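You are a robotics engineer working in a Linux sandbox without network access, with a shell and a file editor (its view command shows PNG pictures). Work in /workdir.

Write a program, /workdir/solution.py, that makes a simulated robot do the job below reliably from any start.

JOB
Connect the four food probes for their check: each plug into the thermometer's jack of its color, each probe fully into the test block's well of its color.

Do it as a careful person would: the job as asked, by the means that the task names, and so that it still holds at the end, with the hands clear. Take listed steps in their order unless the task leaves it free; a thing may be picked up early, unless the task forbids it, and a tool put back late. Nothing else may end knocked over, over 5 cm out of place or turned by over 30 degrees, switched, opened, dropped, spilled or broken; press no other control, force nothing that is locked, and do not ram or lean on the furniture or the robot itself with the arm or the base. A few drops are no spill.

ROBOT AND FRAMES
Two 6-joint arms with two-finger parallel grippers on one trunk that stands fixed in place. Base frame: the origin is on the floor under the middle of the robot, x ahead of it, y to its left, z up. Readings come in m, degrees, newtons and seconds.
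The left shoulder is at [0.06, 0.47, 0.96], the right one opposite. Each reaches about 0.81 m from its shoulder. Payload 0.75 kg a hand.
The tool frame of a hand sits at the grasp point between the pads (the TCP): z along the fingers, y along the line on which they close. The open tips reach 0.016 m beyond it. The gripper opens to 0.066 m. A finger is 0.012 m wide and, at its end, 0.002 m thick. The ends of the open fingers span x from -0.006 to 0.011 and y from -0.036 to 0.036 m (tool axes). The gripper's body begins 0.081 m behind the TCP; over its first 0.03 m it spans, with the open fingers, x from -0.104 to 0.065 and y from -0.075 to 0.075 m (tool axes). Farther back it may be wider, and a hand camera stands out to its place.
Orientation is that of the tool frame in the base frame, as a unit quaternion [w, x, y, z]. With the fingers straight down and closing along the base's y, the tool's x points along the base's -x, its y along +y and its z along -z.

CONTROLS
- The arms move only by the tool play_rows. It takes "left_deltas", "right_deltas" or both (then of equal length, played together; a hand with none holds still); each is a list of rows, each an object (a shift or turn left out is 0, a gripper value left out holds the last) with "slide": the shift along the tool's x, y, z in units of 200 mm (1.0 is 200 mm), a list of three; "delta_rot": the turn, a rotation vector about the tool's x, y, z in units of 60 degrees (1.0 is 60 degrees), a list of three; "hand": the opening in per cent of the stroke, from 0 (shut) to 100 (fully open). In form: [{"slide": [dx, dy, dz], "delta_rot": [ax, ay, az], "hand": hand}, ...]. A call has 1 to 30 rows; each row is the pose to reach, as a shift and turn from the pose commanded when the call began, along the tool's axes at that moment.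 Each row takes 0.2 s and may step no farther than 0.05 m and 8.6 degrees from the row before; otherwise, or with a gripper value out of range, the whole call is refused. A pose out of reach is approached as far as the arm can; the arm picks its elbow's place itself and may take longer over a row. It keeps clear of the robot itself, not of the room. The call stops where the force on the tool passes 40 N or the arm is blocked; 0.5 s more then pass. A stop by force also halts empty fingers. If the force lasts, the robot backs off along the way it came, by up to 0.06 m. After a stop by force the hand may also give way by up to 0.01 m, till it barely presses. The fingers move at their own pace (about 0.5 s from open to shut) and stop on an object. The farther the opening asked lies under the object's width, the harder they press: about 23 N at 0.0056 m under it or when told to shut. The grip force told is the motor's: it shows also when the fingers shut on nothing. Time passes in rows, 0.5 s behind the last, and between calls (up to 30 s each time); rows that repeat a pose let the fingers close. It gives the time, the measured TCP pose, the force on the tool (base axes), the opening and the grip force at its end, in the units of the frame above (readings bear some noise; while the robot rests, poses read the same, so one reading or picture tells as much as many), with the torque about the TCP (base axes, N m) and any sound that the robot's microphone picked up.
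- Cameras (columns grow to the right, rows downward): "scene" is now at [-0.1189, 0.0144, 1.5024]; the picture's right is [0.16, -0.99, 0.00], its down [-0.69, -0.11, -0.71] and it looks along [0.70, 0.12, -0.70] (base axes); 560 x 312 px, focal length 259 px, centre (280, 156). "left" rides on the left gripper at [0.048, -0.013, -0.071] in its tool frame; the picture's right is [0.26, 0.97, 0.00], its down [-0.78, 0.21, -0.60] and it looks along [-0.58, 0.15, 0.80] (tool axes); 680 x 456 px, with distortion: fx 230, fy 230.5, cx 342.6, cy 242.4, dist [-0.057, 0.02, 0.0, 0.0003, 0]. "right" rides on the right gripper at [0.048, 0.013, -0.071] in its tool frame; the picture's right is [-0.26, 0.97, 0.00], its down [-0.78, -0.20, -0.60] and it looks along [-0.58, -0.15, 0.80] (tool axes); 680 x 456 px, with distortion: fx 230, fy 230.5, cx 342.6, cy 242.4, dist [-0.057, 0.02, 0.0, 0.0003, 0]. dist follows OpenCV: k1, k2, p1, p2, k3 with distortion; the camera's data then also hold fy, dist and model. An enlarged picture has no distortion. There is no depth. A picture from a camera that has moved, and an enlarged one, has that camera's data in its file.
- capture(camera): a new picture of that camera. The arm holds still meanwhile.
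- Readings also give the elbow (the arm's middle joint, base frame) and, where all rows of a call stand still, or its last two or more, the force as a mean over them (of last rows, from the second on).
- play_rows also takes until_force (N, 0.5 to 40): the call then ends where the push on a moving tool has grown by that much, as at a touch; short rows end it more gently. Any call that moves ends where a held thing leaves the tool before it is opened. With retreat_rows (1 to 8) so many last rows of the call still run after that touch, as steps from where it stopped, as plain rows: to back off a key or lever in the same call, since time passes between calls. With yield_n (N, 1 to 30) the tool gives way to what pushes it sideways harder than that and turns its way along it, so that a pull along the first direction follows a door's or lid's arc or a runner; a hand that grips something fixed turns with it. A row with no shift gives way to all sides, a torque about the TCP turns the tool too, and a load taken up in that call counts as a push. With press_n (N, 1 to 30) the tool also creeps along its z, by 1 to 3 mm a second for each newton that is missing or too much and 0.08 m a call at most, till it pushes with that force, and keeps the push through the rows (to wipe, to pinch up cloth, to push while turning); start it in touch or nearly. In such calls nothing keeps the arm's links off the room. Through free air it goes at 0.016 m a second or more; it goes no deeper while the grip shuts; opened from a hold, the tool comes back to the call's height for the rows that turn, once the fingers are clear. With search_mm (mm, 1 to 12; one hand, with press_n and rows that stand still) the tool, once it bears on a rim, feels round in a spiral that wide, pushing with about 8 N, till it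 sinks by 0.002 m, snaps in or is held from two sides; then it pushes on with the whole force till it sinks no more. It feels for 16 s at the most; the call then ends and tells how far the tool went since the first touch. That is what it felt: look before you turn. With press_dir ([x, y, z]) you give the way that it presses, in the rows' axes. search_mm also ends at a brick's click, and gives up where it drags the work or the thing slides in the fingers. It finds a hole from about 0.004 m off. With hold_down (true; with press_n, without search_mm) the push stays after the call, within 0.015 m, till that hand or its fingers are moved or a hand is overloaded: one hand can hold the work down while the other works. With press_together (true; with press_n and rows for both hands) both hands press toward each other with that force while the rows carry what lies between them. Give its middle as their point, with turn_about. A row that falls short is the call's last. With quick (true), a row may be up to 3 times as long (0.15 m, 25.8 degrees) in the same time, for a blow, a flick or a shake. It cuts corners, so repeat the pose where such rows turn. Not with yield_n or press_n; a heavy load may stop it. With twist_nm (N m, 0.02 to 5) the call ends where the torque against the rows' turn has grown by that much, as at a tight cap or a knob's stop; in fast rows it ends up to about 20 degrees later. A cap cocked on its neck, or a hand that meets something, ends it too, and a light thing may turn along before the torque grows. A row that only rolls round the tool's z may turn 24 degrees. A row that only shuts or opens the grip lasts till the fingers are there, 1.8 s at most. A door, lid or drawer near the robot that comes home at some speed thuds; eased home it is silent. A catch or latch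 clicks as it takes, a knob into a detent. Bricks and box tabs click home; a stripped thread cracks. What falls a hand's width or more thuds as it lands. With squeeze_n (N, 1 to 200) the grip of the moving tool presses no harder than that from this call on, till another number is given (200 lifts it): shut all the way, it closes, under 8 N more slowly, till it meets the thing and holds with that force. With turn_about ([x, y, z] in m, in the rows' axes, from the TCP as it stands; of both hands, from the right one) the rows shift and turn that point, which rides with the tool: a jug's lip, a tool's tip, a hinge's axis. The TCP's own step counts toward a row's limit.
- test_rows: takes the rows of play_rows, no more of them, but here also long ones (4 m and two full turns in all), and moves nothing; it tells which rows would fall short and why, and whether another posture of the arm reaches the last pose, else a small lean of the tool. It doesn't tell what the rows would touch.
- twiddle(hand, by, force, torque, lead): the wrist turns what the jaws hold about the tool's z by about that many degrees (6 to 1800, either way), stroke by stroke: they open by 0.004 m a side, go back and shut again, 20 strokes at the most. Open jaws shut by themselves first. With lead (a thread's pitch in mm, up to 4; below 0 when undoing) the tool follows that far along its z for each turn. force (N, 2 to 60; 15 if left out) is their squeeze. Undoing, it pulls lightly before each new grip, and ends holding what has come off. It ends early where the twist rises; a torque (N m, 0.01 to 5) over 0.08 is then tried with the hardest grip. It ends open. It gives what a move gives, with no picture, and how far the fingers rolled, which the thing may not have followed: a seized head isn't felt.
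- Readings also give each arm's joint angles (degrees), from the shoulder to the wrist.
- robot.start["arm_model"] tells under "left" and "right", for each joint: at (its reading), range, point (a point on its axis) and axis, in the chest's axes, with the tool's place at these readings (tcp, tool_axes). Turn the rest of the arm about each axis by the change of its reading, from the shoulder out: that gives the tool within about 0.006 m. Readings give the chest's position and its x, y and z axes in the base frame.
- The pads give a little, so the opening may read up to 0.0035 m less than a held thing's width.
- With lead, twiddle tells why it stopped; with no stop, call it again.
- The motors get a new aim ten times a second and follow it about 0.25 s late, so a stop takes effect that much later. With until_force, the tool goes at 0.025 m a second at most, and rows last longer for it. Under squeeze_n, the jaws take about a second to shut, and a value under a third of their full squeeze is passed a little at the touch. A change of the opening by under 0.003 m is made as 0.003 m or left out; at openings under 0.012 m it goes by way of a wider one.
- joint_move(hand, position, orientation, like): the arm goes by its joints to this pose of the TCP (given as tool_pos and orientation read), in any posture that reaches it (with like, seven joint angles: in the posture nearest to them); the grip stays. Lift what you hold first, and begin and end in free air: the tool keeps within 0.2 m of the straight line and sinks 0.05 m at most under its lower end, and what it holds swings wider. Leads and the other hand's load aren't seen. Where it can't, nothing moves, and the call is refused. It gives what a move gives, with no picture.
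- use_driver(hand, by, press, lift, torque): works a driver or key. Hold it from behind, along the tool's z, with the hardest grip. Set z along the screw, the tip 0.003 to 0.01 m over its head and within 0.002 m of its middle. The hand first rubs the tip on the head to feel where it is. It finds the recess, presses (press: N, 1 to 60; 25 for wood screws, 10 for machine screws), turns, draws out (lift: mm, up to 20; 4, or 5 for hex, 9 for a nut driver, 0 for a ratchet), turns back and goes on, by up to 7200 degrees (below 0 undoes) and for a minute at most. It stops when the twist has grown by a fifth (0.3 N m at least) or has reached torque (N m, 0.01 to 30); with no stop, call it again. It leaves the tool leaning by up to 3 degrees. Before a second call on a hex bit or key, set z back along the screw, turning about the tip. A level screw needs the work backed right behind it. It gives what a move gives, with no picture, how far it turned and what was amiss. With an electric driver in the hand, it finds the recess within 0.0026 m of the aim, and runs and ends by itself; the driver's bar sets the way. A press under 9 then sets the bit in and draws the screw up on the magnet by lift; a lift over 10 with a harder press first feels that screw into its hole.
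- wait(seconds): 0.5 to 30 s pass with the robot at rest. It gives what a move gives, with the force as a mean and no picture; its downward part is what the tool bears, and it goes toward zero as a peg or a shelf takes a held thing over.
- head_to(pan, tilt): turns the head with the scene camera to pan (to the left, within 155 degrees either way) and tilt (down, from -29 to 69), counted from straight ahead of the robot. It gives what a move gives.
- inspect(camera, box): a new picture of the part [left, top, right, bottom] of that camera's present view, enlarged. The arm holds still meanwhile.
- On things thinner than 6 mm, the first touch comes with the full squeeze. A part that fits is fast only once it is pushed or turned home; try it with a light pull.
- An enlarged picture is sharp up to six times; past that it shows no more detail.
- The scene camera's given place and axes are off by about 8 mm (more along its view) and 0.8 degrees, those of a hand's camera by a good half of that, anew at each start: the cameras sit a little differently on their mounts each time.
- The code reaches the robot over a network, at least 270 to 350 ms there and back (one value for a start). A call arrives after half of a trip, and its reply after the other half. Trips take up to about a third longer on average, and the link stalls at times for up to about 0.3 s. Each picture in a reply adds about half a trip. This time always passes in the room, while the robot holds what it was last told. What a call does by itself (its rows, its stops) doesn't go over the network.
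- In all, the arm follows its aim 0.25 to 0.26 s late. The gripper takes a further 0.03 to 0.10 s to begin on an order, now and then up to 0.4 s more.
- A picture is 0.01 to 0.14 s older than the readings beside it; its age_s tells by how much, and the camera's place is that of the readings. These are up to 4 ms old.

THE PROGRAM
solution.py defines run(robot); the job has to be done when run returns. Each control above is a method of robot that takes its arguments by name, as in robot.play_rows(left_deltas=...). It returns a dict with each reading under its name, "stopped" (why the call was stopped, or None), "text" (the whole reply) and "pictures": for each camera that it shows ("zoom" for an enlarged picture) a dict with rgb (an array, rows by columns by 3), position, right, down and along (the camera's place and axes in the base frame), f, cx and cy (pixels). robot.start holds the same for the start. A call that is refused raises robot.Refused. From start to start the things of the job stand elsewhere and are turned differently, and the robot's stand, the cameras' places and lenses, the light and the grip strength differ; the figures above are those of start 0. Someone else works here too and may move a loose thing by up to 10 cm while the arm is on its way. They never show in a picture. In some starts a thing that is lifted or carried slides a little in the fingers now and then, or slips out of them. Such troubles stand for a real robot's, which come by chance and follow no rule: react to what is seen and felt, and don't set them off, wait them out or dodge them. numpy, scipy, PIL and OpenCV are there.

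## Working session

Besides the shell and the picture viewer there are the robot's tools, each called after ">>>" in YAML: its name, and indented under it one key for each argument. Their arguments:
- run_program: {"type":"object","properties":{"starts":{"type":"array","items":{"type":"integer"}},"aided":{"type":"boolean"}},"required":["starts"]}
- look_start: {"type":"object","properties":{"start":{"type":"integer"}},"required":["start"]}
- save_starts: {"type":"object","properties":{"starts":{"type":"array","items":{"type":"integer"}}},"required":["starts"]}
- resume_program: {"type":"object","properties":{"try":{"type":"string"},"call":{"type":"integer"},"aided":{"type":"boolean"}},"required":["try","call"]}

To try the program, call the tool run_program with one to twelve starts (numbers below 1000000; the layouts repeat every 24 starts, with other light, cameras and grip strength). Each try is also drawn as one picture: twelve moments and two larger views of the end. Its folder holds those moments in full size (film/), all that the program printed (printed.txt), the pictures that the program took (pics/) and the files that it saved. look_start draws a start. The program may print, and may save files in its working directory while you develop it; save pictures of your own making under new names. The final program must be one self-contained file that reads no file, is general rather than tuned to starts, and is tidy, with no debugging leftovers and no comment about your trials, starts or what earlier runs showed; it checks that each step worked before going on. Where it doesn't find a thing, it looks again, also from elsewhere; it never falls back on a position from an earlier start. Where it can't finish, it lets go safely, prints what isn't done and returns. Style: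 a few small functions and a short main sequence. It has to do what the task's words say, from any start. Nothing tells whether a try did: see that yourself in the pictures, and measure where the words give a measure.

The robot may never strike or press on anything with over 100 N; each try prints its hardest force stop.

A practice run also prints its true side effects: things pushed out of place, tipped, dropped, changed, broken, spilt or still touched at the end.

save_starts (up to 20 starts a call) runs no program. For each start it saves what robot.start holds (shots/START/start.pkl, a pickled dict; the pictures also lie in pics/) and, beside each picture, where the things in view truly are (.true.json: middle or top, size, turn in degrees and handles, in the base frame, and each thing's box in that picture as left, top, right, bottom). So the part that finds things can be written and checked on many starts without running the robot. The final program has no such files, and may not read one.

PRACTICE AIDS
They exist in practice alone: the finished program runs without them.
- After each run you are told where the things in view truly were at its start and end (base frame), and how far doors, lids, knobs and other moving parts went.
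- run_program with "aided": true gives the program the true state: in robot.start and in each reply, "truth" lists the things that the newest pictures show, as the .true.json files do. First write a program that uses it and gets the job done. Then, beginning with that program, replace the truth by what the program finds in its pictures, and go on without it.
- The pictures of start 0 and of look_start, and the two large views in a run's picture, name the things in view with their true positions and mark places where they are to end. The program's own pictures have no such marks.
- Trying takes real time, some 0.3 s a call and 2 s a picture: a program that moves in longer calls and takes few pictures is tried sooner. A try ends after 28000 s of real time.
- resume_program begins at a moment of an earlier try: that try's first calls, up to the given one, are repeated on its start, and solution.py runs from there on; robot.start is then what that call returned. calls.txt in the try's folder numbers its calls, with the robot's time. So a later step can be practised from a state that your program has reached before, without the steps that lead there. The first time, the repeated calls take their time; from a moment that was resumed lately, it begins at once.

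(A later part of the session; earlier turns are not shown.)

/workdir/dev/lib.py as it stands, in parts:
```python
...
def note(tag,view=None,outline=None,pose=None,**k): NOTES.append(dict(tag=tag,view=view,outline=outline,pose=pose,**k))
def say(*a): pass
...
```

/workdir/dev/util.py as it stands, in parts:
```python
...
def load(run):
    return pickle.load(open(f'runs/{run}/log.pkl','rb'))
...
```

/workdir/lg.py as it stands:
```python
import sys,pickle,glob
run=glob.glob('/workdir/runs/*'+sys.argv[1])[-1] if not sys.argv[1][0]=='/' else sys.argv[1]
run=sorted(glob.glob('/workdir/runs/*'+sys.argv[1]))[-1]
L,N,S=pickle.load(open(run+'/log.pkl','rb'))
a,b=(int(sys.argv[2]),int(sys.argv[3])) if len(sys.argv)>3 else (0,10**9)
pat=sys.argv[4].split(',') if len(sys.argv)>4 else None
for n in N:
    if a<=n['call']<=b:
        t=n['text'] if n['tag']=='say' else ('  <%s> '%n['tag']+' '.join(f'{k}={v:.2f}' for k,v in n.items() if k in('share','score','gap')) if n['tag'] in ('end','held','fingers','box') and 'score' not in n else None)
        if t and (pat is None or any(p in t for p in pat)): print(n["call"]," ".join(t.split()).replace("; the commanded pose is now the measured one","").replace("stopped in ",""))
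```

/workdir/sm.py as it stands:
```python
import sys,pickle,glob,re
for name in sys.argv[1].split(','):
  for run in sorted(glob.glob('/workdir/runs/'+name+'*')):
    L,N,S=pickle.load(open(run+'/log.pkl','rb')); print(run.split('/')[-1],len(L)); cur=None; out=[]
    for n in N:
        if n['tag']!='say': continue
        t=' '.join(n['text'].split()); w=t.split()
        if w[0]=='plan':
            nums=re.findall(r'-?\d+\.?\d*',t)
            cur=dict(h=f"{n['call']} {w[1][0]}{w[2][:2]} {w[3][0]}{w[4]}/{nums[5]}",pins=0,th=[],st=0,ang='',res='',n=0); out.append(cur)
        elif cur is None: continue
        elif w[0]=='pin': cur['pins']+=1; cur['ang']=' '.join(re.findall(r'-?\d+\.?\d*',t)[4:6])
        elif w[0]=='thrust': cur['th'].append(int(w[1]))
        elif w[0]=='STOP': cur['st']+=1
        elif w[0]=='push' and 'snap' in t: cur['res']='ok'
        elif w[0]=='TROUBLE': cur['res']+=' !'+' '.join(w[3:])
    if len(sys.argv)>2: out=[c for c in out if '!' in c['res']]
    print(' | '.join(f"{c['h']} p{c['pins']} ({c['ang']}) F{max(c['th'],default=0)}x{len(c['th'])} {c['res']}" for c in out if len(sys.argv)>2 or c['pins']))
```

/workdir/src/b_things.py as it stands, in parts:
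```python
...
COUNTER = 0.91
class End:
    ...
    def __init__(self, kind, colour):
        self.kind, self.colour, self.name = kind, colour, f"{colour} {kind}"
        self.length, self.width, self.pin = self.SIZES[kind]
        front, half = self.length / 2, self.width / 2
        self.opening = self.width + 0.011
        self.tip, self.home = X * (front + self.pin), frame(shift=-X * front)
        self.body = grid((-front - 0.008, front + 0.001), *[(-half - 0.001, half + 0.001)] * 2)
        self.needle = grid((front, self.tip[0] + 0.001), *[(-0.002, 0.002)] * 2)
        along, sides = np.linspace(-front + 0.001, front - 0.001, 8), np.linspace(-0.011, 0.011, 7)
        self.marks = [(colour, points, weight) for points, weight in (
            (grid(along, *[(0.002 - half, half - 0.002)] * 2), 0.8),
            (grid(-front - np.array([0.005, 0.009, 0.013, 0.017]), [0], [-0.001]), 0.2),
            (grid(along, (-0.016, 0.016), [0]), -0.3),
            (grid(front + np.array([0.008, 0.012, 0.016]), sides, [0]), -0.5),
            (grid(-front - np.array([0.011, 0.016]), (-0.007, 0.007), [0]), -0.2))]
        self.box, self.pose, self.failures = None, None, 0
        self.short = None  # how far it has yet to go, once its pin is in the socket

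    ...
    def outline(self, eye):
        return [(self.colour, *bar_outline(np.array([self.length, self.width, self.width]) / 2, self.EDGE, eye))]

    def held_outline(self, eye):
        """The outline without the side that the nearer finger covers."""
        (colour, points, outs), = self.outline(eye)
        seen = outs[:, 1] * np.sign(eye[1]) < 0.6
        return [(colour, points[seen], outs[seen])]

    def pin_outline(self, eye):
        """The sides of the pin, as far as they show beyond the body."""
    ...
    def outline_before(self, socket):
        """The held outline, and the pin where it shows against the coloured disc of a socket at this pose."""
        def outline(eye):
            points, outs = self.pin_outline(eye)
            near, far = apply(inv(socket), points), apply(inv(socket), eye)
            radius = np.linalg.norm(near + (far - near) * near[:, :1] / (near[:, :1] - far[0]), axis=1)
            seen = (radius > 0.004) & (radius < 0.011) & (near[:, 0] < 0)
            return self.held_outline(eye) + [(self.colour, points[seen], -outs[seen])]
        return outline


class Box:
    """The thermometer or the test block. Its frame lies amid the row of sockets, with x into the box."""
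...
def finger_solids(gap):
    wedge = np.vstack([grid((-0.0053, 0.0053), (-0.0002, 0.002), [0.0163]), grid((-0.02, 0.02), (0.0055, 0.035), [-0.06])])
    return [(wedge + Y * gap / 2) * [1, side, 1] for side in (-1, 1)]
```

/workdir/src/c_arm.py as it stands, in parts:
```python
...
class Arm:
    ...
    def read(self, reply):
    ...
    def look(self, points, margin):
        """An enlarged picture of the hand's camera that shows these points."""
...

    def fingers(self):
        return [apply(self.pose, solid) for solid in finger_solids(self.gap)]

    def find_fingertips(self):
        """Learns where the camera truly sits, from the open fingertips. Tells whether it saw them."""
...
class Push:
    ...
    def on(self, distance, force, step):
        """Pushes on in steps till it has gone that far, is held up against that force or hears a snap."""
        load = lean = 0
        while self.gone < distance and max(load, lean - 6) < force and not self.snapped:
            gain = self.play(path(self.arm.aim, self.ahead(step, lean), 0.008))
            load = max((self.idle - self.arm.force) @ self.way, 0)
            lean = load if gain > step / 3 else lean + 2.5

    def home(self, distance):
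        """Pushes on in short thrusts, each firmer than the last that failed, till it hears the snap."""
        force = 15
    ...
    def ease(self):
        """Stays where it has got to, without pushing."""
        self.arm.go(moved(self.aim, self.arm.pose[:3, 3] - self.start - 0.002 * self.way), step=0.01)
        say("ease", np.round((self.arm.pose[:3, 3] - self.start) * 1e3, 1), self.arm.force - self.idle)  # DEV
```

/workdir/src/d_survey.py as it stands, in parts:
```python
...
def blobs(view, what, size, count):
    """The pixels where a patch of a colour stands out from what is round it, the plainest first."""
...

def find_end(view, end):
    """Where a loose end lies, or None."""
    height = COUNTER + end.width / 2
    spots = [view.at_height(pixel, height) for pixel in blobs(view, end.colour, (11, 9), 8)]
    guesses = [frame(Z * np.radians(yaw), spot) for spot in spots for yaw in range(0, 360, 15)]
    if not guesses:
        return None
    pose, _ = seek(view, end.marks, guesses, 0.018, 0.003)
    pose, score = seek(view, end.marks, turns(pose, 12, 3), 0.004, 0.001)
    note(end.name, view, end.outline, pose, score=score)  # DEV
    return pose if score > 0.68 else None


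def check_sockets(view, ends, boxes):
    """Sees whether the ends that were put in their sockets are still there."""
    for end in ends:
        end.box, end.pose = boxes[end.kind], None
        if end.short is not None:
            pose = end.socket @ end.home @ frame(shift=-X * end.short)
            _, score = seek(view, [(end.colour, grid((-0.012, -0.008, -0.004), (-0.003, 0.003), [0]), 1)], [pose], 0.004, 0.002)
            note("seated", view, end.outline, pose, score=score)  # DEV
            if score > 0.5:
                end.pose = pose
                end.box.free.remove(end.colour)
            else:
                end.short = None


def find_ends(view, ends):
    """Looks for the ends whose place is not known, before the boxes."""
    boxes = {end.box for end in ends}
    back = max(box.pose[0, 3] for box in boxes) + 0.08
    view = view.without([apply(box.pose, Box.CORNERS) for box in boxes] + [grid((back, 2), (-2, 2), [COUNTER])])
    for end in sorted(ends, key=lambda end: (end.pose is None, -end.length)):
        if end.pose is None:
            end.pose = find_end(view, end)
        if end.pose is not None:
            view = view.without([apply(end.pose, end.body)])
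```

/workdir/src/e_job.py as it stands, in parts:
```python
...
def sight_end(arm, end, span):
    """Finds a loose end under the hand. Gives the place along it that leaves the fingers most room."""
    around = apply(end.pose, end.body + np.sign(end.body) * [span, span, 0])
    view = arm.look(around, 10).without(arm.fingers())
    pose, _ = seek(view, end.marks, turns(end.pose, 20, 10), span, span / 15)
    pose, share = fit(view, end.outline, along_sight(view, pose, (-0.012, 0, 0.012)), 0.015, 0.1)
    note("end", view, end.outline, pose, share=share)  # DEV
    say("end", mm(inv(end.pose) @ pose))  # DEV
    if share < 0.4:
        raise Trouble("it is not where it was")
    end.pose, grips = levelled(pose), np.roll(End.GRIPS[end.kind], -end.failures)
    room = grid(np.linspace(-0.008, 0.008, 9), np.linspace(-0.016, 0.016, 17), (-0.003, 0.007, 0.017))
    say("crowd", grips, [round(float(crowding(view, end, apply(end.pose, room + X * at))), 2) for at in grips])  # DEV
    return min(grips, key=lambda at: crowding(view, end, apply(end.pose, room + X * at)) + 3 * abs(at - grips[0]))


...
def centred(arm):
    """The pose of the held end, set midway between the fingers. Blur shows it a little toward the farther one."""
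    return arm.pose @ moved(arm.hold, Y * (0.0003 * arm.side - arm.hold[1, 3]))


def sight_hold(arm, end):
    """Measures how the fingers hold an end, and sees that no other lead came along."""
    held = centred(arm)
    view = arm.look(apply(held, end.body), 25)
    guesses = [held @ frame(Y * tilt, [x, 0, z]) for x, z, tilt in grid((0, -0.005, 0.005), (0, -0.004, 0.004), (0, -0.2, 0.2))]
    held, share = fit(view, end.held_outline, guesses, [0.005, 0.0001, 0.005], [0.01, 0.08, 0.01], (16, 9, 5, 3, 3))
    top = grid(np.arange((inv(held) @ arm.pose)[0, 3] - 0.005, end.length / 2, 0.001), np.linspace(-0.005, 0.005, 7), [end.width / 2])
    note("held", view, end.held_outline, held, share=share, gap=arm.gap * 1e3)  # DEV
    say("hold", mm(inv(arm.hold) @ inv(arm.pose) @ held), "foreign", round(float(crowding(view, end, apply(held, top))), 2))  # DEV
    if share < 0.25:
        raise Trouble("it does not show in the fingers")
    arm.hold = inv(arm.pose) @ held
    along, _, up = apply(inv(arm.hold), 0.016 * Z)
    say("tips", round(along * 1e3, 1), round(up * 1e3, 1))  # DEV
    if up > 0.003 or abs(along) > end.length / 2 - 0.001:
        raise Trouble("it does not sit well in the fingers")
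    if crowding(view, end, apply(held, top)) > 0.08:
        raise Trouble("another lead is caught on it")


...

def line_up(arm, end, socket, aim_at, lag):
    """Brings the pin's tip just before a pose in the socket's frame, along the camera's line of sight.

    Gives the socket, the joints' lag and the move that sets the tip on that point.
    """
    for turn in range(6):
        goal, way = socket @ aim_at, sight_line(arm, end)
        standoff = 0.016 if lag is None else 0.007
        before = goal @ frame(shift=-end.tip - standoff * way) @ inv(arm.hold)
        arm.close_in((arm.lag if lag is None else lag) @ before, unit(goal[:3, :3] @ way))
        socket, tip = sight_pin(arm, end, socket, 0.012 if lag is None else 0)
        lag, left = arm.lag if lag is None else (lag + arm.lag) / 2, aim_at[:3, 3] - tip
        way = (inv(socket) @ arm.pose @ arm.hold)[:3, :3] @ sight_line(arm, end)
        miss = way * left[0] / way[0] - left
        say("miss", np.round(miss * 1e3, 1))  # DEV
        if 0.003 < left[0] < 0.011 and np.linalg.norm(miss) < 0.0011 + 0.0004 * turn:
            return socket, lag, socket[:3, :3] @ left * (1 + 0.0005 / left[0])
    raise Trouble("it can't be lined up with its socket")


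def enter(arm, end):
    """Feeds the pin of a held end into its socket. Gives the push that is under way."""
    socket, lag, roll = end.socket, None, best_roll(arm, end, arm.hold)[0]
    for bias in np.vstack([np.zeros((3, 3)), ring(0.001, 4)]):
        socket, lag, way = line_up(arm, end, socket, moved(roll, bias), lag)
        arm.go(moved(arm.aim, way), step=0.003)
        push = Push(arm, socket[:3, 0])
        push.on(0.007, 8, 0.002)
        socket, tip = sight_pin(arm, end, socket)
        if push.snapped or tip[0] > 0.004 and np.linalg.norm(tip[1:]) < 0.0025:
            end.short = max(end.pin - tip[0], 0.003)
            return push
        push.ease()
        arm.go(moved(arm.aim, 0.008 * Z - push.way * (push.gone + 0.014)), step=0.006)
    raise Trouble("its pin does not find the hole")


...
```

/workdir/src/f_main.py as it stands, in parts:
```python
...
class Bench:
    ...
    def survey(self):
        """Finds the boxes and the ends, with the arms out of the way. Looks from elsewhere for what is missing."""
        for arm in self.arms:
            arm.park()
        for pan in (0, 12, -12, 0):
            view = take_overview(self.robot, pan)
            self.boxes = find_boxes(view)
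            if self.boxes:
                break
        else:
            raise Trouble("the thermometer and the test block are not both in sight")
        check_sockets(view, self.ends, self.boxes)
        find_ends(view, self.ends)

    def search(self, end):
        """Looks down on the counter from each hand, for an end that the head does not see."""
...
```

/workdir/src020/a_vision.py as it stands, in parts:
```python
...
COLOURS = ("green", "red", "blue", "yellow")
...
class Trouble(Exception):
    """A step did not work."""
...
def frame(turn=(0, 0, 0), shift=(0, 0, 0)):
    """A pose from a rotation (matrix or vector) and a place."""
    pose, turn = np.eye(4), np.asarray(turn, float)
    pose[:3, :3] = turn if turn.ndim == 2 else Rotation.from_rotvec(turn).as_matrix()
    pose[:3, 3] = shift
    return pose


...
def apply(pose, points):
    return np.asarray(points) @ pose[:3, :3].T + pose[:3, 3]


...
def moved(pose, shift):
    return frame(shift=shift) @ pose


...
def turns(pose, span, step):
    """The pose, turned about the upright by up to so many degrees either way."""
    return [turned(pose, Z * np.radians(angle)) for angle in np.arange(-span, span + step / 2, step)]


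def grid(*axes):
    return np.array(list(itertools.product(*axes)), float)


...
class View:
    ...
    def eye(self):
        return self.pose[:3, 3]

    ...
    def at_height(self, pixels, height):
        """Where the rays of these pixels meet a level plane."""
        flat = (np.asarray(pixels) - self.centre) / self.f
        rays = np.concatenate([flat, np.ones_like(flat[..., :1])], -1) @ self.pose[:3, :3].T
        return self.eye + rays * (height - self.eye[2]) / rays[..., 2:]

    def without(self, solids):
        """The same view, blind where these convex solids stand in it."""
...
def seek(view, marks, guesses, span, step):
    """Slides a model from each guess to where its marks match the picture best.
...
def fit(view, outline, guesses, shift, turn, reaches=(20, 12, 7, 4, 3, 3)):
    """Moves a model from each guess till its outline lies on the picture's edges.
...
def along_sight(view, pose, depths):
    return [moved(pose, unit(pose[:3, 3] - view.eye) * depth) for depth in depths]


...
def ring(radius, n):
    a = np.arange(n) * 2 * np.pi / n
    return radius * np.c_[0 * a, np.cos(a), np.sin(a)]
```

```bash
cd /workdir && cp -r src src021 && python3 - <<'EOF'
import re
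def sub(fn, a, b, n=1):
    s=open(fn).read()
    assert s.count(a)>=1, (fn,a)
    if n==1: assert s.count(a)==1, (fn,a,s.count(a))
    open(fn,'w').write(s.replace(a,b))
B='src/b_things.py'; C='src/c_arm.py'; D='src/d_survey.py'; E='src/e_job.py'; F='src/f_main.py'
# things
sub(B,'''    def held_outline(self, eye):
        """The outline without the side that the nearer finger covers."""
        (colour, points, outs), = self.outline(eye)
        seen = outs[:, 1] * np.sign(eye[1]) < 0.6
        return [(colour, points[seen], outs[seen])]

''','')
sub(B,'"""The held outline, and the pin where','"""The outline, and the pin where')
sub(B,'return self.held_outline(eye) + [','return self.outline(eye) + [')
sub(B,'''        self.box, self.pose, self.failures = None, None, 0
''','''        self.box, self.pose, self.failures, self.mistaken = None, None, 0, False
''')
# arm
sub(C,'''    def fingers(self):
        return [apply(self.pose, solid) for solid in finger_solids(self.gap)]
''','''    def fingers(self):
        """The fingers as solids, the one nearer to the camera first."""
        return [apply(self.pose, solid) for solid in finger_solids(self.gap)][::self.side]
''')
sub(C,'''            lean = load if gain > step / 3 else lean + 2.5
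''','''            lean = load if gain > step / 3 else lean + 2.5
            if np.linalg.norm((self.arm.aim - self.arm.pose)[:3, 3]) > 0.075:
                return
''')
sub(C,'self.arm.pose[:3, 3] - self.start - 0.002 * self.way), step=0.01)','self.arm.pose[:3, 3] - self.start), step=0.01)')
# survey
s=open(D).read()
a=s.index('def find_end(view, end):'); b=s.index('def check_sockets'); c=s.index('def find_ends(view, ends):')
s=s[:a]+s[b:c]+'''def find_end(view, end):
    """Where a loose end fits the picture best, and by how much the fit is better than it has to be."""
    height = COUNTER + end.width / 2
    spots = [view.at_height(pixel, height) for pixel in blobs(view, end.colour, (11, 9), 8)]
    guesses = [frame(Z * np.radians(yaw), spot) for spot in spots for yaw in range(0, 360, 15)]
    if not guesses:
        return None, 0
    pose, _ = seek(view, end.marks, guesses, 0.018, 0.003)
    pose, score = seek(view, end.marks, turns(pose, 12, 3), 0.004, 0.001)
    note(end.name, view, end.outline, pose, score=score)  # DEV
    return pose, score - 0.68


def find_in_turn(view, ends):
    """Finds ends one after the other, each where no earlier one lies. Gives their poses and total merit."""
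    poses, total = {}, 0
    for end in ends:
        pose, merit = find_end(view, end)
        if merit > 0:
            poses[end], total = pose, total + merit
            view = view.without([apply(pose, end.body)])
    return poses, total


def find_ends(view, ends):
    """Looks before the boxes for the ends whose place is not known."""
    boxes = {end.box for end in ends}
    back = max(box.pose[0, 3] for box in boxes) + 0.08
    view = view.without([apply(box.pose, Box.CORNERS) for box in boxes] + [grid((back, 2), (-2, 2), [COUNTER])]
                        + [apply(end.pose, end.body) for end in ends if end.pose is not None])
    for colour in COLOURS:
        orders = itertools.permutations(end for end in ends if end.colour == colour and end.pose is None)
        poses, _ = max((find_in_turn(view, order) for order in orders), key=lambda one: one[1])
        for end, pose in poses.items():
            end.pose = pose
'''
open(D,'w').write(s)
# job
sub(E,'''    pose, share = fit(view, end.outline, along_sight(view, pose, (-0.012, 0, 0.012)), 0.015, 0.1)
''','''    guesses = [guess @ frame(X * roll) for guess in along_sight(view, pose, (-0.012, 0, 0.012))
               for roll in np.radians([0, -25, 25, 45])]
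    pose, share = fit(view, end.outline, guesses, 0.015, 0.1)
''')
sub(E,'''    if share < 0.4:
        raise Trouble("it is not where it was")
''','''    if share < 0.4:
        end.mistaken = True
        raise Trouble("it is not where it was")
''')
sub(E,'''    held = centred(arm)
    view = arm.look(apply(held, end.body), 25)
''','''    view = arm.look(apply(centred(arm), end.body), 25).without(arm.fingers()[:1])
    held = centred(arm)
''')
sub(E,'end.held_outline','end.outline',0)
sub(E,'''    held = centred(arm)
    view = arm.look(np.vstack([apply(held, end.body), apply(socket, ring(0.016, 8)), apply(socket, Box.LABEL)]), 10)
    past =''','''    around = np.vstack([apply(centred(arm), end.body), apply(socket, ring(0.016, 8)), apply(socket, Box.LABEL)])
    view = arm.look(around, 10).without(arm.fingers()[:1])
    held = centred(arm)
    past =''')
sub(E,'''        say("miss", np.round(miss * 1e3, 1))  # DEV
''','''        say("miss", np.round(miss * 1e3, 1))  # DEV
        if is_in(tip):
            return socket, lag, np.zeros(3)
''')
sub(E,'''def line_up(arm''','''def is_in(tip):
    """Whether a pin's tip, given in the socket's frame, is in the hole."""
    return tip[0] > 0.004 and np.linalg.norm(tip[1:]) < 0.005


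def line_up(arm''')
sub(E,'''    for bias in np.vstack([np.zeros((3, 3)), ring(0.001, 4)]):
        socket, lag, way = line_up(arm, end, socket, moved(roll, bias), lag)
''','''    bias = 0.0007 * arm.side * Y
    for aside in np.vstack([np.zeros((3, 3)), ring(0.001, 4)]):
        socket, lag, way = line_up(arm, end, socket, moved(roll, bias + aside), lag)
''')
sub(E,'''        if push.snapped or tip[0] > 0.004 and np.linalg.norm(tip[1:]) < 0.0025:
''','''        if push.snapped or is_in(tip):
''')
sub(E,'''            return push
        push.ease()
''','''            return push
        bias = bias - 0.4 * np.clip(tip * [0, 1, 1], -0.002, 0.002)
        push.ease()
''')
# main
sub(F,'''        for arm in self.arms:
            spot = np.array([end.socket[0, 3] - 0.16, 0.15 * arm.side, 1.15])
''','''        end.pose, end.mistaken = None, False
        for arm in self.arms:
            spot = np.array([end.socket[0, 3] - 0.16, 0.25 * arm.side, 1.15])
''')
sub(F,'''            if end.pose is None:
                self.search(end)''','''            if end.pose is None or end.mistaken:
                self.search(end)''')
EOF
./build.sh; cat dev/t11.py | head -60; ls; nproc
```

```text
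an1.py
an10.py
an11.py
an12.py
an2.py
an3.py
an4.py
an5.py
an6.py
an7.py
an8.py
an9.py
build.sh
dev
lg.py
m.py
mkx.sh
mont.py
o1.txt
o2.txt
ov.py
pics
runs
shots
show.py
sm.py
solution.py
src
src020
src021
start0
t1.py
t10.py
t11.py
t12.py
t13.py
t14.py
t15.py
t16.py
t17.py
t18.py
t19.py
t2.py
t20.py
t21.py
t22.py
t3.py
t4.py
t5.py
t6.py
t7.py
t8.py
t9.py
vw.py
2cat: dev/t11.py: No such file or directory
```

```bash
cd /workdir && cat t11.py; ls shots | tr '\n' ' '; time python3 t11.py 2>&1 | tail -30
```

```text
exec(open('dev/lib.py').read())
import time
for run in ('014_start24','014_start25','014_start27','014_start28'):
    L,N,S=load(run)
    cs=[i+1 for i,(n,k,r) in enumerate(L) if n=='inspect' and k['camera']=='scene']
    for a,b in list(zip(cs[::2],cs[1::2]))[3::3]:
        t=[logpic(run,L,n) for n in (a,b)]; view=View({**t[0],'rgb':np.hstack([x['rgb'] for x in t])})
        t0=time.time(); boxes=find_boxes(view)
        ends=[End(k,c) for k in End.SIZES for c in COLOURS]
        for e in ends: e.short=0
        NOTES.clear(); check_sockets(view,ends,boxes); sc=[round(float(n['score']),2) for n in NOTES]; NOTES.clear(); find_ends(view,ends)
        print(run,b,[np.round(bx.pose[:2,3],3) for bx in boxes.values()],sc,[round(float(n['score']),2) for n in NOTES],round(time.time()-t0,1))
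0 1 10 11 12 13 14 15 16 17 18 19 2 20 21 22 23 3 4 5 6 7 8 9 014_start24 126 [array([ 0.487, -0.08 ]), array([0.48 , 0.191])] [1.0, 0.32, 1.0, 0.25, 0.0, 0.0, 0.0, 0.0] [0.94, 0.98, 0.97, 0.97, 0.98, 0.96, 1.0, 0.99, 0.99, 1.0] 2.1
014_start24 252 [array([ 0.487, -0.081]), array([0.48 , 0.191])] [1.0, 1.0, 1.0, 1.0, 1.0, 0.0, 0.0, 0.0] [0.98, 0.97, 0.99] 1.1
014_start24 363 [array([ 0.487, -0.081]), array([0.48 , 0.191])] [1.0, 1.0, 1.0, 1.0, 1.0, 1.0, 1.0, 0.0] [0.98] 0.8
014_start25 138 [array([ 0.425, -0.195]), array([0.419, 0.141])] [1.0, 0.24, 1.0, 0.13, 0.0, 0.0, 0.0, 0.0] [0.97, 1.0, 1.0, 1.0, 1.0, 0.97, 1.0, 0.97, 0.97, 1.0] 2.1
014_start25 264 [array([ 0.425, -0.195]), array([0.419, 0.141])] [1.0, 1.0, 1.0, 1.0, 1.0, 0.0, 0.0, 0.0] [0.99, 0.98, 0.97] 1.1
014_start25 396 [array([ 0.425, -0.195]), array([0.419, 0.141])] [1.0, 1.0, 1.0, 1.0, 1.0, 1.0, 1.0, 1.0] [] 0.6
014_start27 140 [array([ 0.448, -0.198]), array([0.452, 0.122])] [1.0, 0.08, 1.0, 0.08, 0.18, 0.0, 0.0, 0.0] [0.97, 0.99, 1.0, 1.0, 0.99, 0.94, 1.0, 0.99, 0.99, 1.0] 2.0
014_start27 255 [array([ 0.448, -0.198]), array([0.452, 0.12 ])] [1.0, 1.0, 1.0, 1.0, 1.0, 0.0, 0.0, 0.0] [0.99, 0.94, 0.99] 1.1
014_start27 362 [array([ 0.448, -0.198]), array([0.452, 0.12 ])] [1.0, 1.0, 1.0, 1.0, 1.0, 1.0, 1.0, 0.0] [0.48] 0.7
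014_start28 144 [array([ 0.465, -0.344]), array([ 0.461, -0.036])] [1.0, 0.18, 1.0, 0.23, 0.0, 0.0, 0.0, 0.03] [0.99, 0.98, 0.98, 0.98, 0.98, 0.96, 1.0, 0.93, 0.93, 1.0] 2.0
014_start28 245 [array([ 0.465, -0.345]), array([ 0.462, -0.035])] [1.0, 0.26, 1.0, 1.0, 1.0, 0.0, 0.0, 0.0] [1.0, 0.99, 0.99, 1.0, 0.98, 0.9] 1.5
014_start28 344 [array([ 0.465, -0.344]), array([ 0.462, -0.035])] [1.0, 0.27, 1.0, 1.0, 1.0, 1.0, 1.0, 0.0] [0.98, 0.97] 0.9
real	0m16.810s
user	0m16.603s
sys	0m0.889s
```

>>> run_program:
  starts: [76,77,85,88,89,91]

```text
start 76: the program ran to its end; ended at 635 s after 430 calls; force stops 0; side effects: none; picture: runs/022_start76/film.png
truly, at the start (base frame, m): yellow lead middle [0.262, -0.128, 0.913]; yellow plug middle [0.274, 0.121, 0.916], turned -73.0 degrees; yellow probe middle [0.249, -0.405, 0.917], turned -152.0 degrees; blue lead middle [0.319, -0.019, 0.913]; blue plug middle [0.337, 0.231, 0.916], turned -86.0 degrees; blue probe middle [0.3, -0.295, 0.917], turned -160.0 degrees; red lead middle [0.369, -0.035, 0.914]; red plug middle [0.401, 0.211, 0.916], turned -99.0 degrees; red probe middle [0.345, -0.306, 0.917], turned -167.0 degrees; green lead middle [0.378, -0.144, 0.913]; green plug middle [0.358, 0.105, 0.916], turned -40.0 degrees; green probe middle [0.403, -0.42, 0.917], turned -103.0 degrees; test block middle [0.471, -0.34, 0.938], turned -90.0 degrees; pomegranate middle [0.6, -0.295, 0.954], turned -90.0 degrees; bench thermometer middle [0.442, -0.044, 0.938], turned -84.0 degrees; measuring jug middle [0.625, -0.16, 0.982], turned 20.0 degrees
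truly, at the end (base frame, m): yellow lead middle [0.331, -0.193, 0.931]; yellow plug middle [0.424, -0.017, 0.94], turned 42.0 degrees; yellow probe middle [0.428, -0.393, 0.94], turned -12.0 degrees; blue lead middle [0.298, -0.212, 0.921]; blue plug middle [0.424, -0.089, 0.94], turned -89.0 degrees; blue probe middle [0.428, -0.357, 0.94], turned -140.0 degrees; red lead middle [0.323, -0.153, 0.923]; red plug middle [0.424, 0.019, 0.94], turned -21.0 degrees; red probe middle [0.428, -0.321, 0.94], turned -127.0 degrees; green lead middle [0.345, -0.161, 0.942]; green plug middle [0.424, -0.053, 0.94], turned -97.0 degrees; green probe middle [0.427, -0.285, 0.94], turned -90.0 degrees; test block middle [0.474, -0.339, 0.938], turned -90.0 degrees; utensil crock middle [0.65, -0.5, 0.99], turned -90.0 degrees
truly, parts that move: steel roll-top box lid turns from 0 (shut) to 78 (open) degrees: -0 at the start, -0 to -0 on the way, -0 at the end
green probe: something lies in the fingers' way
All plugs and probes are seated.

start 77: the program ran to its end; ended at 630 s after 412 calls; force stops 3, the hardest at 50 N; side effects: none; picture: runs/022_start77/film.png
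truly, at the start (base frame, m): yellow lead middle [0.349, -0.097, 0.913]; yellow plug middle [0.347, 0.153, 0.916], turned -67.0 degrees; yellow probe middle [0.352, -0.373, 0.917], turned -150.0 degrees; blue lead middle [0.377, -0.029, 0.913]; blue plug middle [0.349, 0.22, 0.916], turned -76.0 degrees; blue probe middle [0.41, -0.303, 0.917], turned -150.0 degrees; red lead middle [0.417, -0.15, 0.913]; red plug middle [0.464, 0.085, 0.916], turned -91.0 degrees; red probe middle [0.421, -0.425, 0.917], turned -27.0 degrees; green lead middle [0.457, -0.061, 0.913]; green plug middle [0.437, 0.188, 0.916], turned -59.0 degrees; green probe middle [0.461, -0.335, 0.917], turned -56.0 degrees; bench thermometer middle [0.554, 0.018, 0.938], turned -90.0 degrees; test block middle [0.56, -0.299, 0.938], turned -98.0 degrees
truly, at the end (base frame, m): yellow lead middle [0.437, -0.153, 0.933]; yellow plug middle [0.524, 0.034, 0.94], turned -88.0 degrees; yellow probe middle [0.528, -0.358, 0.94], turned -49.0 degrees; blue lead middle [0.399, -0.174, 0.921]; blue plug middle [0.523, -0.038, 0.94], turned -88.0 degrees; blue probe middle [0.528, -0.322, 0.94], turned -124.0 degrees; red lead middle [0.426, -0.115, 0.922]; red plug middle [0.524, 0.07, 0.94], turned -86.0 degrees; red probe middle [0.528, -0.286, 0.94], turned -116.0 degrees; green lead middle [0.41, -0.138, 0.925]; green plug middle [0.524, -0.001, 0.94], turned -91.0 degrees; green probe middle [0.528, -0.25, 0.94], turned -90.0 degrees; test block middle [0.574, -0.304, 0.938], turned -90.0 degrees
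truly, parts that move: steel roll-top box lid turns from 0 (shut) to 78 (open) degrees: -0 at the start, -0 to -0 on the way, -0 at the end
red plug: it did not snap home
All plugs and probes are seated.

start 85: the program ran to its end; ended at 1063 s after 673 calls; force stops 0; side effects: none; picture: runs/022_start85/film.png
truly, at the start (base frame, m): yellow lead middle [0.305, -0.117, 0.913]; yellow plug middle [0.299, 0.133, 0.916], turned -69.0 degrees; yellow probe middle [0.311, -0.394, 0.917], turned -148.0 degrees; blue lead middle [0.345, -0.125, 0.913]; blue plug middle [0.339, 0.125, 0.916], turned -80.0 degrees; blue probe middle [0.352, -0.401, 0.917], turned -152.0 degrees; red lead middle [0.395, -0.202, 0.913]; red plug middle [0.395, 0.048, 0.916], turned -115.0 degrees; red probe middle [0.394, -0.478, 0.917], turned -41.0 degrees; green lead middle [0.438, -0.122, 0.913]; green plug middle [0.44, 0.128, 0.916], turned -63.0 degrees; green probe middle [0.437, -0.399, 0.917], turned -103.0 degrees; test block middle [0.511, -0.34, 0.938], turned -95.0 degrees; bench thermometer middle [0.511, -0.04, 0.938], turned -92.0 degrees; measuring jug middle [0.675, -0.16, 0.982], turned 20.0 degrees; pomegranate middle [0.65, -0.295, 0.954], turned -90.0 degrees
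truly, at the end (base frame, m): yellow lead middle [0.305, -0.117, 0.913]; yellow plug middle [0.299, 0.133, 0.916], turned -69.0 degrees; yellow probe middle [0.311, -0.394, 0.917], turned -148.0 degrees; blue lead middle [0.345, -0.125, 0.913]; blue plug middle [0.339, 0.125, 0.916], turned -80.0 degrees; blue probe middle [0.352, -0.401, 0.917], turned -152.0 degrees; red lead middle [0.395, -0.202, 0.913]; red plug middle [0.395, 0.048, 0.916], turned -115.0 degrees; red probe middle [0.394, -0.478, 0.917], turned -41.0 degrees; green lead middle [0.438, -0.122, 0.913]; green plug middle [0.44, 0.128, 0.916], turned -63.0 degrees; green probe middle [0.437, -0.399, 0.917], turned -103.0 degrees; test block middle [0.511, -0.34, 0.938], turned -95.0 degrees; pomegranate middle [0.65, -0.295, 0.954], turned -90.0 degrees; utensil crock middle [0.7, -0.5, 0.99], turned -90.0 degrees
blue plug: the right fingertips do not show
blue plug: the right fingertips do not show
green plug: the right fingertips do not show
green plug: the right fingertips do not show
yellow plug: the right fingertips do not show
yellow plug: the right fingertips do not show
red plug: the right fingertips do not show
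red plug: the right fingertips do not show
blue plug: the right fingertips do not show
blue plug: the right fingertips do not show
green plug: the right fingertips do not show
green plug: the right fingertips do not show
yellow plug: the right fingertips do not show
yellow plug: the right fingertips do not show
red plug: the right fingertips do not show
red plug: the right fingertips do not show
blue plug: the right fingertips do not show
blue plug: the right fingertips do not show
green plug: the right fingertips do not show
green plug: the right fingertips do not show
yellow plug: the right fingertips do not show
yellow plug: the right fingertips do not show
red plug: the right fingertips do not show
red plug: the right fingertips do not show
green probe: the right fingertips do not show
green probe: the right fingertips do not show
red probe: the right fingertips do not show
red probe: the right fingertips do not show
blue probe: the right fingertips do not show
blue probe: the right fingertips do not show
yellow probe: the right fingertips do not show
yellow probe: the right fingertips do not show
green probe: the right fingertips do not show
green probe: the right fingertips do not show
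red probe: the right fingertips do not show
red probe: the right fingertips do not show
blue probe: the right fingertips do not show
blue probe: the right fingertips do not show
yellow probe: the right fingertips do not show
yellow probe: the right fingertips do not show
green probe: the right fingertips do not show
green probe: the right fingertips do not show
red probe: the right fingertips do not show
red probe: the right fingertips do not show
blue probe: the right fingertips do not show
blue probe: the right fingertips do not show
yellow probe: the right fingertips do not show
yellow probe: the right fingertips do not show
Not connected: green plug, red plug, blue plug, yellow plug, green probe, red probe, blue probe, yellow probe

start 88: the program ran to its end; ended at 654 s after 439 calls; force stops 0; side effects: none; picture: runs/022_start88/film.png
truly, at the start (base frame, m): yellow lead middle [0.396, -0.043, 0.913]; yellow plug middle [0.425, 0.203, 0.916], turned -96.0 degrees; yellow probe middle [0.363, -0.316, 0.917], turned -154.0 degrees; blue lead middle [0.4, -0.159, 0.913]; blue plug middle [0.401, 0.089, 0.917], turned -79.0 degrees; blue probe middle [0.38, -0.435, 0.917], turned 168.0 degrees; red lead middle [0.435, -0.155, 0.913]; red plug middle [0.439, 0.095, 0.916], turned -118.0 degrees; red probe middle [0.43, -0.431, 0.917], turned -41.0 degrees; green lead middle [0.478, -0.133, 0.913]; green plug middle [0.489, 0.117, 0.916], turned -65.0 degrees; green probe middle [0.467, -0.409, 0.917], turned -105.0 degrees; test block middle [0.556, -0.321, 0.938], turned -93.0 degrees; bench thermometer middle [0.556, -0.008, 0.938], turned -90.0 degrees; pomegranate middle [0.7, -0.295, 0.954], turned -90.0 degrees
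truly, at the end (base frame, m): yellow lead middle [0.432, -0.182, 0.933]; yellow plug middle [0.524, 0.01, 0.94], turned -88.0 degrees; yellow probe middle [0.528, -0.377, 0.94], turned -148.0 degrees; blue lead middle [0.399, -0.192, 0.923]; blue plug middle [0.524, -0.062, 0.94], turned -61.0 degrees; blue probe middle [0.528, -0.341, 0.94], turned -117.0 degrees; red lead middle [0.42, -0.127, 0.921]; red plug middle [0.524, 0.046, 0.94], turned -89.0 degrees; red probe middle [0.527, -0.305, 0.94], turned -154.0 degrees; green lead middle [0.393, -0.156, 0.924]; green plug middle [0.524, -0.026, 0.94], turned -90.0 degrees; green probe middle [0.528, -0.269, 0.94], turned -90.0 degrees; test block middle [0.574, -0.323, 0.938], turned -90.0 degrees
truly, parts that move: steel roll-top box lid turns from 0 (shut) to 78 (open) degrees: -0 at the start, -0 to -0 on the way, -0 at the end
blue plug: it does not sit well in the fingers
green plug: the left hand can't reach the socket with this hold
All plugs and probes are seated.

start 89: the program ran to its end; ended at 653 s after 421 calls; force stops 0; side effects: none; picture: runs/022_start89/film.png
truly, at the start (base frame, m): yellow lead middle [0.269, -0.162, 0.913]; yellow plug middle [0.267, 0.088, 0.916], turned -70.0 degrees; yellow probe middle [0.271, -0.438, 0.917], turned -149.0 degrees; blue lead middle [0.326, -0.023, 0.914]; blue plug middle [0.338, 0.227, 0.916], turned -20.0 degrees; blue probe middle [0.309, -0.298, 0.917], turned 130.0 degrees; red lead middle [0.334, -0.162, 0.913]; red plug middle [0.334, 0.087, 0.917], turned -94.0 degrees; red probe middle [0.342, -0.439, 0.917], turned 71.0 degrees; green lead middle [0.381, -0.105, 0.913]; green plug middle [0.372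, 0.145, 0.916], turned -61.0 degrees; green probe middle [0.39, -0.382, 0.917], turned -101.0 degrees; test block middle [0.466, -0.332, 0.938], turned -92.0 degrees; bench thermometer middle [0.438, -0.025, 0.938], turned -92.0 degrees; measuring jug middle [0.625, -0.16, 0.982], turned 20.0 degrees; pomegranate middle [0.6, -0.295, 0.954], turned -90.0 degrees
truly, at the end (base frame, m): yellow lead middle [0.328, -0.196, 0.936]; yellow plug middle [0.424, -0.009, 0.94], turned 91.0 degrees; yellow probe middle [0.428, -0.387, 0.94], turned -28.0 degrees; blue lead middle [0.324, -0.092, 0.924]; blue plug middle [0.424, -0.081, 0.94], turned -90.0 degrees; blue probe middle [0.323, -0.304, 0.917], turned -136.0 degrees; red lead middle [0.321, -0.144, 0.923]; red plug middle [0.424, 0.027, 0.94], turned -87.0 degrees; red probe middle [0.428, -0.315, 0.94], turned -161.0 degrees; green lead middle [0.292, -0.159, 0.923]; green plug middle [0.423, -0.045, 0.94], turned -89.0 degrees; green probe middle [0.428, -0.279, 0.94], turned 138.0 degrees; test block middle [0.474, -0.333, 0.938], turned -90.0 degrees; utensil crock middle [0.65, -0.5, 0.99], turned -90.0 degrees
blue probe: it is not in sight
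blue probe: it is not in sight
blue probe: it is not in sight
blue probe: it is not in sight
blue probe: it is not in sight
blue probe: it is not in sight
Not connected: blue probe

start 91: the program ran to its end; ended at 632 s after 422 calls; force stops 0; side effects: none; picture: runs/022_start91/film.png
truly, at the start (base frame, m): yellow lead middle [0.255, -0.131, 0.913]; yellow plug middle [0.255, 0.119, 0.916], turned -71.0 degrees; yellow probe middle [0.256, -0.408, 0.917], turned -150.0 degrees; blue lead middle [0.321, -0.029, 0.913]; blue plug middle [0.352, 0.218, 0.916], turned -83.0 degrees; blue probe middle [0.294, -0.302, 0.917], turned -150.0 degrees; red lead middle [0.314, -0.2, 0.914]; red plug middle [0.303, 0.049, 0.916], turned -87.0 degrees; red probe middle [0.312, -0.475, 0.917], turned -68.0 degrees; green lead middle [0.354, -0.119, 0.913]; green plug middle [0.331, 0.129, 0.917], turned -84.0 degrees; green probe middle [0.377, -0.395, 0.917], turned -59.0 degrees; test block middle [0.452, -0.268, 0.938], turned -92.0 degrees; pomegranate middle [0.6, -0.295, 0.954], turned -90.0 degrees; utensil crock middle [0.65, -0.5, 0.99], turned -90.0 degrees; measuring jug middle [0.625, -0.16, 0.982], turned 20.0 degrees
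truly, at the end (base frame, m): yellow lead middle [0.298, -0.179, 0.926]; yellow plug middle [0.424, -0.041, 0.94], turned -41.0 degrees; yellow probe middle [0.428, -0.324, 0.94], turned -81.0 degrees; blue lead middle [0.312, -0.147, 0.924]; blue plug middle [0.424, -0.113, 0.94], turned 90.0 degrees; blue probe middle [0.428, -0.288, 0.94], turned -90.0 degrees; red lead middle [0.295, -0.127, 0.922]; red plug middle [0.424, -0.005, 0.94], turned 86.0 degrees; red probe middle [0.427, -0.252, 0.94], turned 125.0 degrees; green lead middle [0.284, -0.149, 0.925]; green plug middle [0.424, -0.077, 0.94], turned 89.0 degrees; green probe middle [0.428, -0.216, 0.94], turned 107.0 degrees; test block middle [0.474, -0.27, 0.938], turned -90.0 degrees; utensil crock middle [0.65, -0.5, 0.99], turned -90.0 degrees; pomegranate middle [0.6, -0.295, 0.954], turned -90.0 degrees
truly, parts that move: steel roll-top box lid turns from 0 (shut) to 78 (open) degrees: -0 at the start, -0 to -0 on the way, -0 at the end
blue plug: it or its socket is lost from sight
All plugs and probes are seated.
```

```bash
cd /workdir && python3 sm.py 022 x | grep -v "fingertips do not" | cut -c1-220 | head -60; python3 lg.py 022_start85 0 30 | cut -c1-200; cat ov.py; python3 - <<'EOF'
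import pickle
L,N,S=pickle.load(open('runs/022_start85/log.pkl','rb'))
print([(i,n['call'],n['tag'],round(float(n.get('share',n.get('score',0))),2)) for i,n in enumerate([n for n in N if n['tag']!='say'])][:40])
EOF
```

```text
022_start76 430
233 gpr r12/0. p0 () F0x0  !something lies in the fingers' way
022_start77 412
160 rpl l3/-20. p3 (-0.5 -0.1) F55x9  !it did not snap home
022_start85 673

022_start88 439
37 bpl r36/0. p0 () F0x0  !it does not sit well in the fingers | 106 gpl l0/-30. p0 () F0x0  !the left hand can't reach the socket with this hold
022_start89 421
275 rpr r12/0. p3 (-0.1 0.6) F25x6 ok !it is not in sight !it is not in sight | 339 ypr r12/0. p3 (-0.4 0.2) F20x4 ok !it is not in sight !it is not in sight !it is not in sight !it is not in sight
022_start91 422
42 bpl l36/-25. p2 (0.6 0.1) F0x0  !it or its socket is lost from sight
6 rest plug -inf
8 <fingers> share=0.54
10 <fingers> share=0.53
12 <fingers> share=0.52
15 TROUBLE blue plug the right fingertips do not show
20 rest plug -inf
22 <fingers> share=0.55
24 <fingers> share=0.55
26 <fingers> share=0.54
29 TROUBLE blue plug the right fingertips do not show
exec(open('dev/lib.py').read())
import os
ims=[]
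sel=[int(x) for x in sys.argv[2].split(',')] if len(sys.argv)>2 and sys.argv[2]!='all' else None
cols=int(sys.argv[3]) if len(sys.argv)>3 else 2; scale=float(sys.argv[4]) if len(sys.argv)>4 else 0.8
for name in sys.argv[1].split(','):
    run=sorted(glob.glob('/workdir/runs/*'+name))[-1].split('/')[-1]; L,N,S=load(run)
    cs=[i+1 for i,(n,k,r) in enumerate(L) if n=='inspect' and k['camera']=='scene']
    pairs=list(zip(cs[::2],cs[1::2]))
    for a,b in ([pairs[i] for i in sel] if sel else pairs):
        im=np.hstack([cv2.imread(picfile(run,L,c)) for c in (a,b)])
        for n in N:
            if n['call']==b and n['tag']!='say' and n['pts'] is not None and n['tag']!='box' and os.environ.get('O'):
                cv2.polylines(im,[cv2.convexHull(n['pts'].round().astype(np.int32))],True,(255,0,255),1)
                cv2.putText(im,'%.2f'%n['score'],tuple(n['pts'].max(0).astype(int)),0,0.4,(255,255,255),1)
        im=np.ascontiguousarray(im[:,220:1060]); cv2.putText(im,f'{run} {b}',(3,16),0,0.55,(255,255,0),2); ims.append(im)
if os.path.exists('pics/a.png'): os.remove('pics/a.png')
sheet(ims,cols,scale=scale)
[(0, 6, 'box', 1.0), (1, 6, 'box', 0.99), (2, 6, 'green plug', 0.93), (3, 6, 'green probe', 0.94), (4, 6, 'green probe', 0.94), (5, 6, 'green plug', 0.93), (6, 6, 'red plug', 0.99), (7, 6, 'red probe', 0.98), (8, 6, 'red probe', 0.98), (9, 6, 'red plug', 0.99), (10, 6, 'blue plug', 0.94), (11, 6, 'blue probe', 0.87), (12, 6, 'blue probe', 0.87), (13, 6, 'blue plug', 0.94), (14, 6, 'yellow plug', 0.99), (15, 6, 'yellow probe', 0.96), (16, 6, 'yellow probe', 0.96), (17, 6, 'yellow plug', 0.99), (18, 8, 'fingers', 0.54), (19, 10, 'fingers', 0.53), (20, 12, 'fingers', 0.52), (21, 20, 'box', 1.0), (22, 20, 'box', 0.99), (23, 20, 'green plug', 0.94), (24, 20, 'green probe',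 0.94), (25, 20, 'green probe', 0.94), (26, 20, 'green plug', 0.94), (27, 20, 'red plug', 0.99), (28, 20, 'red probe', 0.98), (29, 20, 'red probe', 0.98), (30, 20, 'red plug', 0.99), (31, 20, 'blue plug', 0.94), (32, 20, 'blue probe', 0.88), (33, 20, 'blue probe', 0.88), (34, 20, 'blue plug', 0.94), (35, 20, 'yellow plug', 0.99), (36, 20, 'yellow probe', 0.96), (37, 20, 'yellow probe', 0.96), (38, 20, 'yellow plug', 0.99), (39, 22, 'fingers', 0.55)]
```

```bash
cd /workdir && cat vw.py; cat dev/lib.py; python3 vw.py 022_start85 8,10,12 2 1.0
```

```text
exec(open('dev/lib.py').read())
run=sorted(glob.glob('/workdir/runs/*'+sys.argv[1]))[-1].split('/')[-1]; L,N,S=load(run)
spec=sys.argv[2]; cols=int(sys.argv[3]) if len(sys.argv)>3 else 3; scale=float(sys.argv[4]) if len(sys.argv)>4 else 0.6
calls=[]
for part in spec.split(','):
    a,*b=part.split('-'); calls+=range(int(a),int(b[0] if b else a)+1)
ims=[]
for c in calls:
    if c>len(L) or not L[c-1][2]['pictures']: continue
    if L[c-1][1].get('camera')=='scene':
        if len(sys.argv)>5 and L[c-1][0]=='inspect': ims.append(cv2.imread(picfile(run,L,c)))
        continue
    ns=[n for n in N if n['call']==c and n['tag']!='say']
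    n=dict(ns[-1]) if ns else dict(call=c,tag='',pts=None)
    if len(ns)>1: n['pts']=np.vstack([m['pts'] for m in ns if m['pts'] is not None]); n['first']=ns[0].get('share',0)
    ims.append(notepic(run,L,n,0.8))
import os
if os.path.exists('pics/a.png'): os.remove('pics/a.png')
sheet(ims,cols,scale=scale)
import glob, json, sys, pickle
src=''.join(open(f).read() for f in sorted(glob.glob('/workdir/src/[a-y]_*.py')))
NOTES=[]
def note(tag,view=None,outline=None,pose=None,**k): NOTES.append(dict(tag=tag,view=view,outline=outline,pose=pose,**k))
def say(*a): pass
exec(src)
exec(open('/workdir/dev/util.py').read())
def pic(run,n,cam='zoom'):
    j=json.load(open(f'/workdir/runs/{run}/pics/{n:03d}_{cam}.json'))
    j['rgb']=cv2.imread(f'/workdir/runs/{run}/pics/{n:03d}_{cam}.png')[:,:,::-1]
    return j
def picfile(run,L,n):
    fs=sorted(f for f in glob.glob(f'/workdir/runs/{run}/pics/*.png') if not f.split('/')[-1].startswith('000')); fs.sort(key=lambda f:int(f.split('/')[-1].split('_')[0]))
    k=sum(len(r['pictures']) for _,_,r in L[:n-1])
    return fs[k]
def logpic(run,L,n,cam='zoom'):
    j=dict(L[n-1][2]['pictures'][cam]); j['rgb']=cv2.imread(picfile(run,L,n))[:,:,::-1]
    return j
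def overview(run):
    L,N,S=load(run)
    ns=[i+1 for i,(n,k,r) in enumerate(L) if n=='inspect' and k['camera']=='scene'][:2]
    t=[logpic(run,L,n) for n in ns]
    T={}
    for r in [S]+[L[n-1][2] for n in [ns[0]-1]+ns]:
        T.update({x['name']:x for x in r.get('truth',[])})
    return View({**t[0],'rgb':np.hstack([x['rgb'] for x in t])}),T
def bgr(v): return np.ascontiguousarray(v.rgb.clip(0,255).astype(np.uint8)[:,:,::-1])
def notepic(run,L,n,gain=1.0):
    """picture of a note with its outline"""
    k=max(i+1 for i in range(n['call']) if L[i][2]['pictures'])
    im=cv2.imread(picfile(run,L,k)); im=(255*(im/255)**gain).astype(np.uint8)
    if n['pts'] is not None:
        for u in n['pts'][::2]:
            if abs(u).max()<3000: cv2.circle(im,(int(u[0]*16),int(u[1]*16)),12,(255,0,255),-1,cv2.LINE_AA,4)
    txt=f"{n['call']} {n['tag']} "+' '.join(f'{k}={v:.2f}' if isinstance(v,(float,np.floating)) else f'{k}={v}' for k,v in n.items() if k not in ('call','tag','pts','pose','clear','shape') and not isinstance(v,np.ndarray))
    cv2.putText(im,txt,(3,20),0,0.7,(0,0,0),4); cv2.putText(im,txt,(3,20),0,0.7,(255,255,0),2)
    return im
def plot(series,w=400,h=300,title=''):
    im=np.full((h,w,3),255,np.uint8); A=np.vstack([np.c_[x,y] for x,y in series]); lo,hi=A.min(0),A.max(0); sp=np.maximum(hi-lo,1e-9)
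    f=lambda p:(int(30+(p[0]-lo[0])/sp[0]*(w-40)),int(h-20-(p[1]-lo[1])/sp[1]*(h-40)))
    cv2.line(im,f((lo[0],0)),f((hi[0],0)),(200,200,200)); cv2.line(im,f((0,lo[1])),f((0,hi[1])),(200,200,200))
    for (x,y),c in zip(series,itertools.cycle([(255,0,0),(0,150,0),(0,0,255),(0,150,200),(150,0,150),(0,0,0)])):
        for p in zip(x,y): cv2.circle(im,f(p),2,c,-1)
    cv2.putText(im,f'{title} x {lo[0]:.3g}..{hi[0]:.3g} y {lo[1]:.3g}..{hi[1]:.3g}',(3,12),0,0.4,(0,0,0),1)
    return im

def true_end(T,kind,col):
    e=End(kind,col); c=np.array(T[e.name]['centre']); ends=np.array(T[col+' lead']['corners'])
    p=ends[np.argmin(np.linalg.norm(ends-c,axis=1))]; d=c-p
    return frame([0,0,np.arctan2(d[1],d[0])],p)@frame(shift=[e.length/2+.008,0,0])
def true_box(T,kind):
    t=T['bench thermometer' if kind=='plug' else 'test block']; return frame([0,0,np.radians(t['yaw']+90)],t['centre'])@frame(shift=[-0.039,0,0.002])
```

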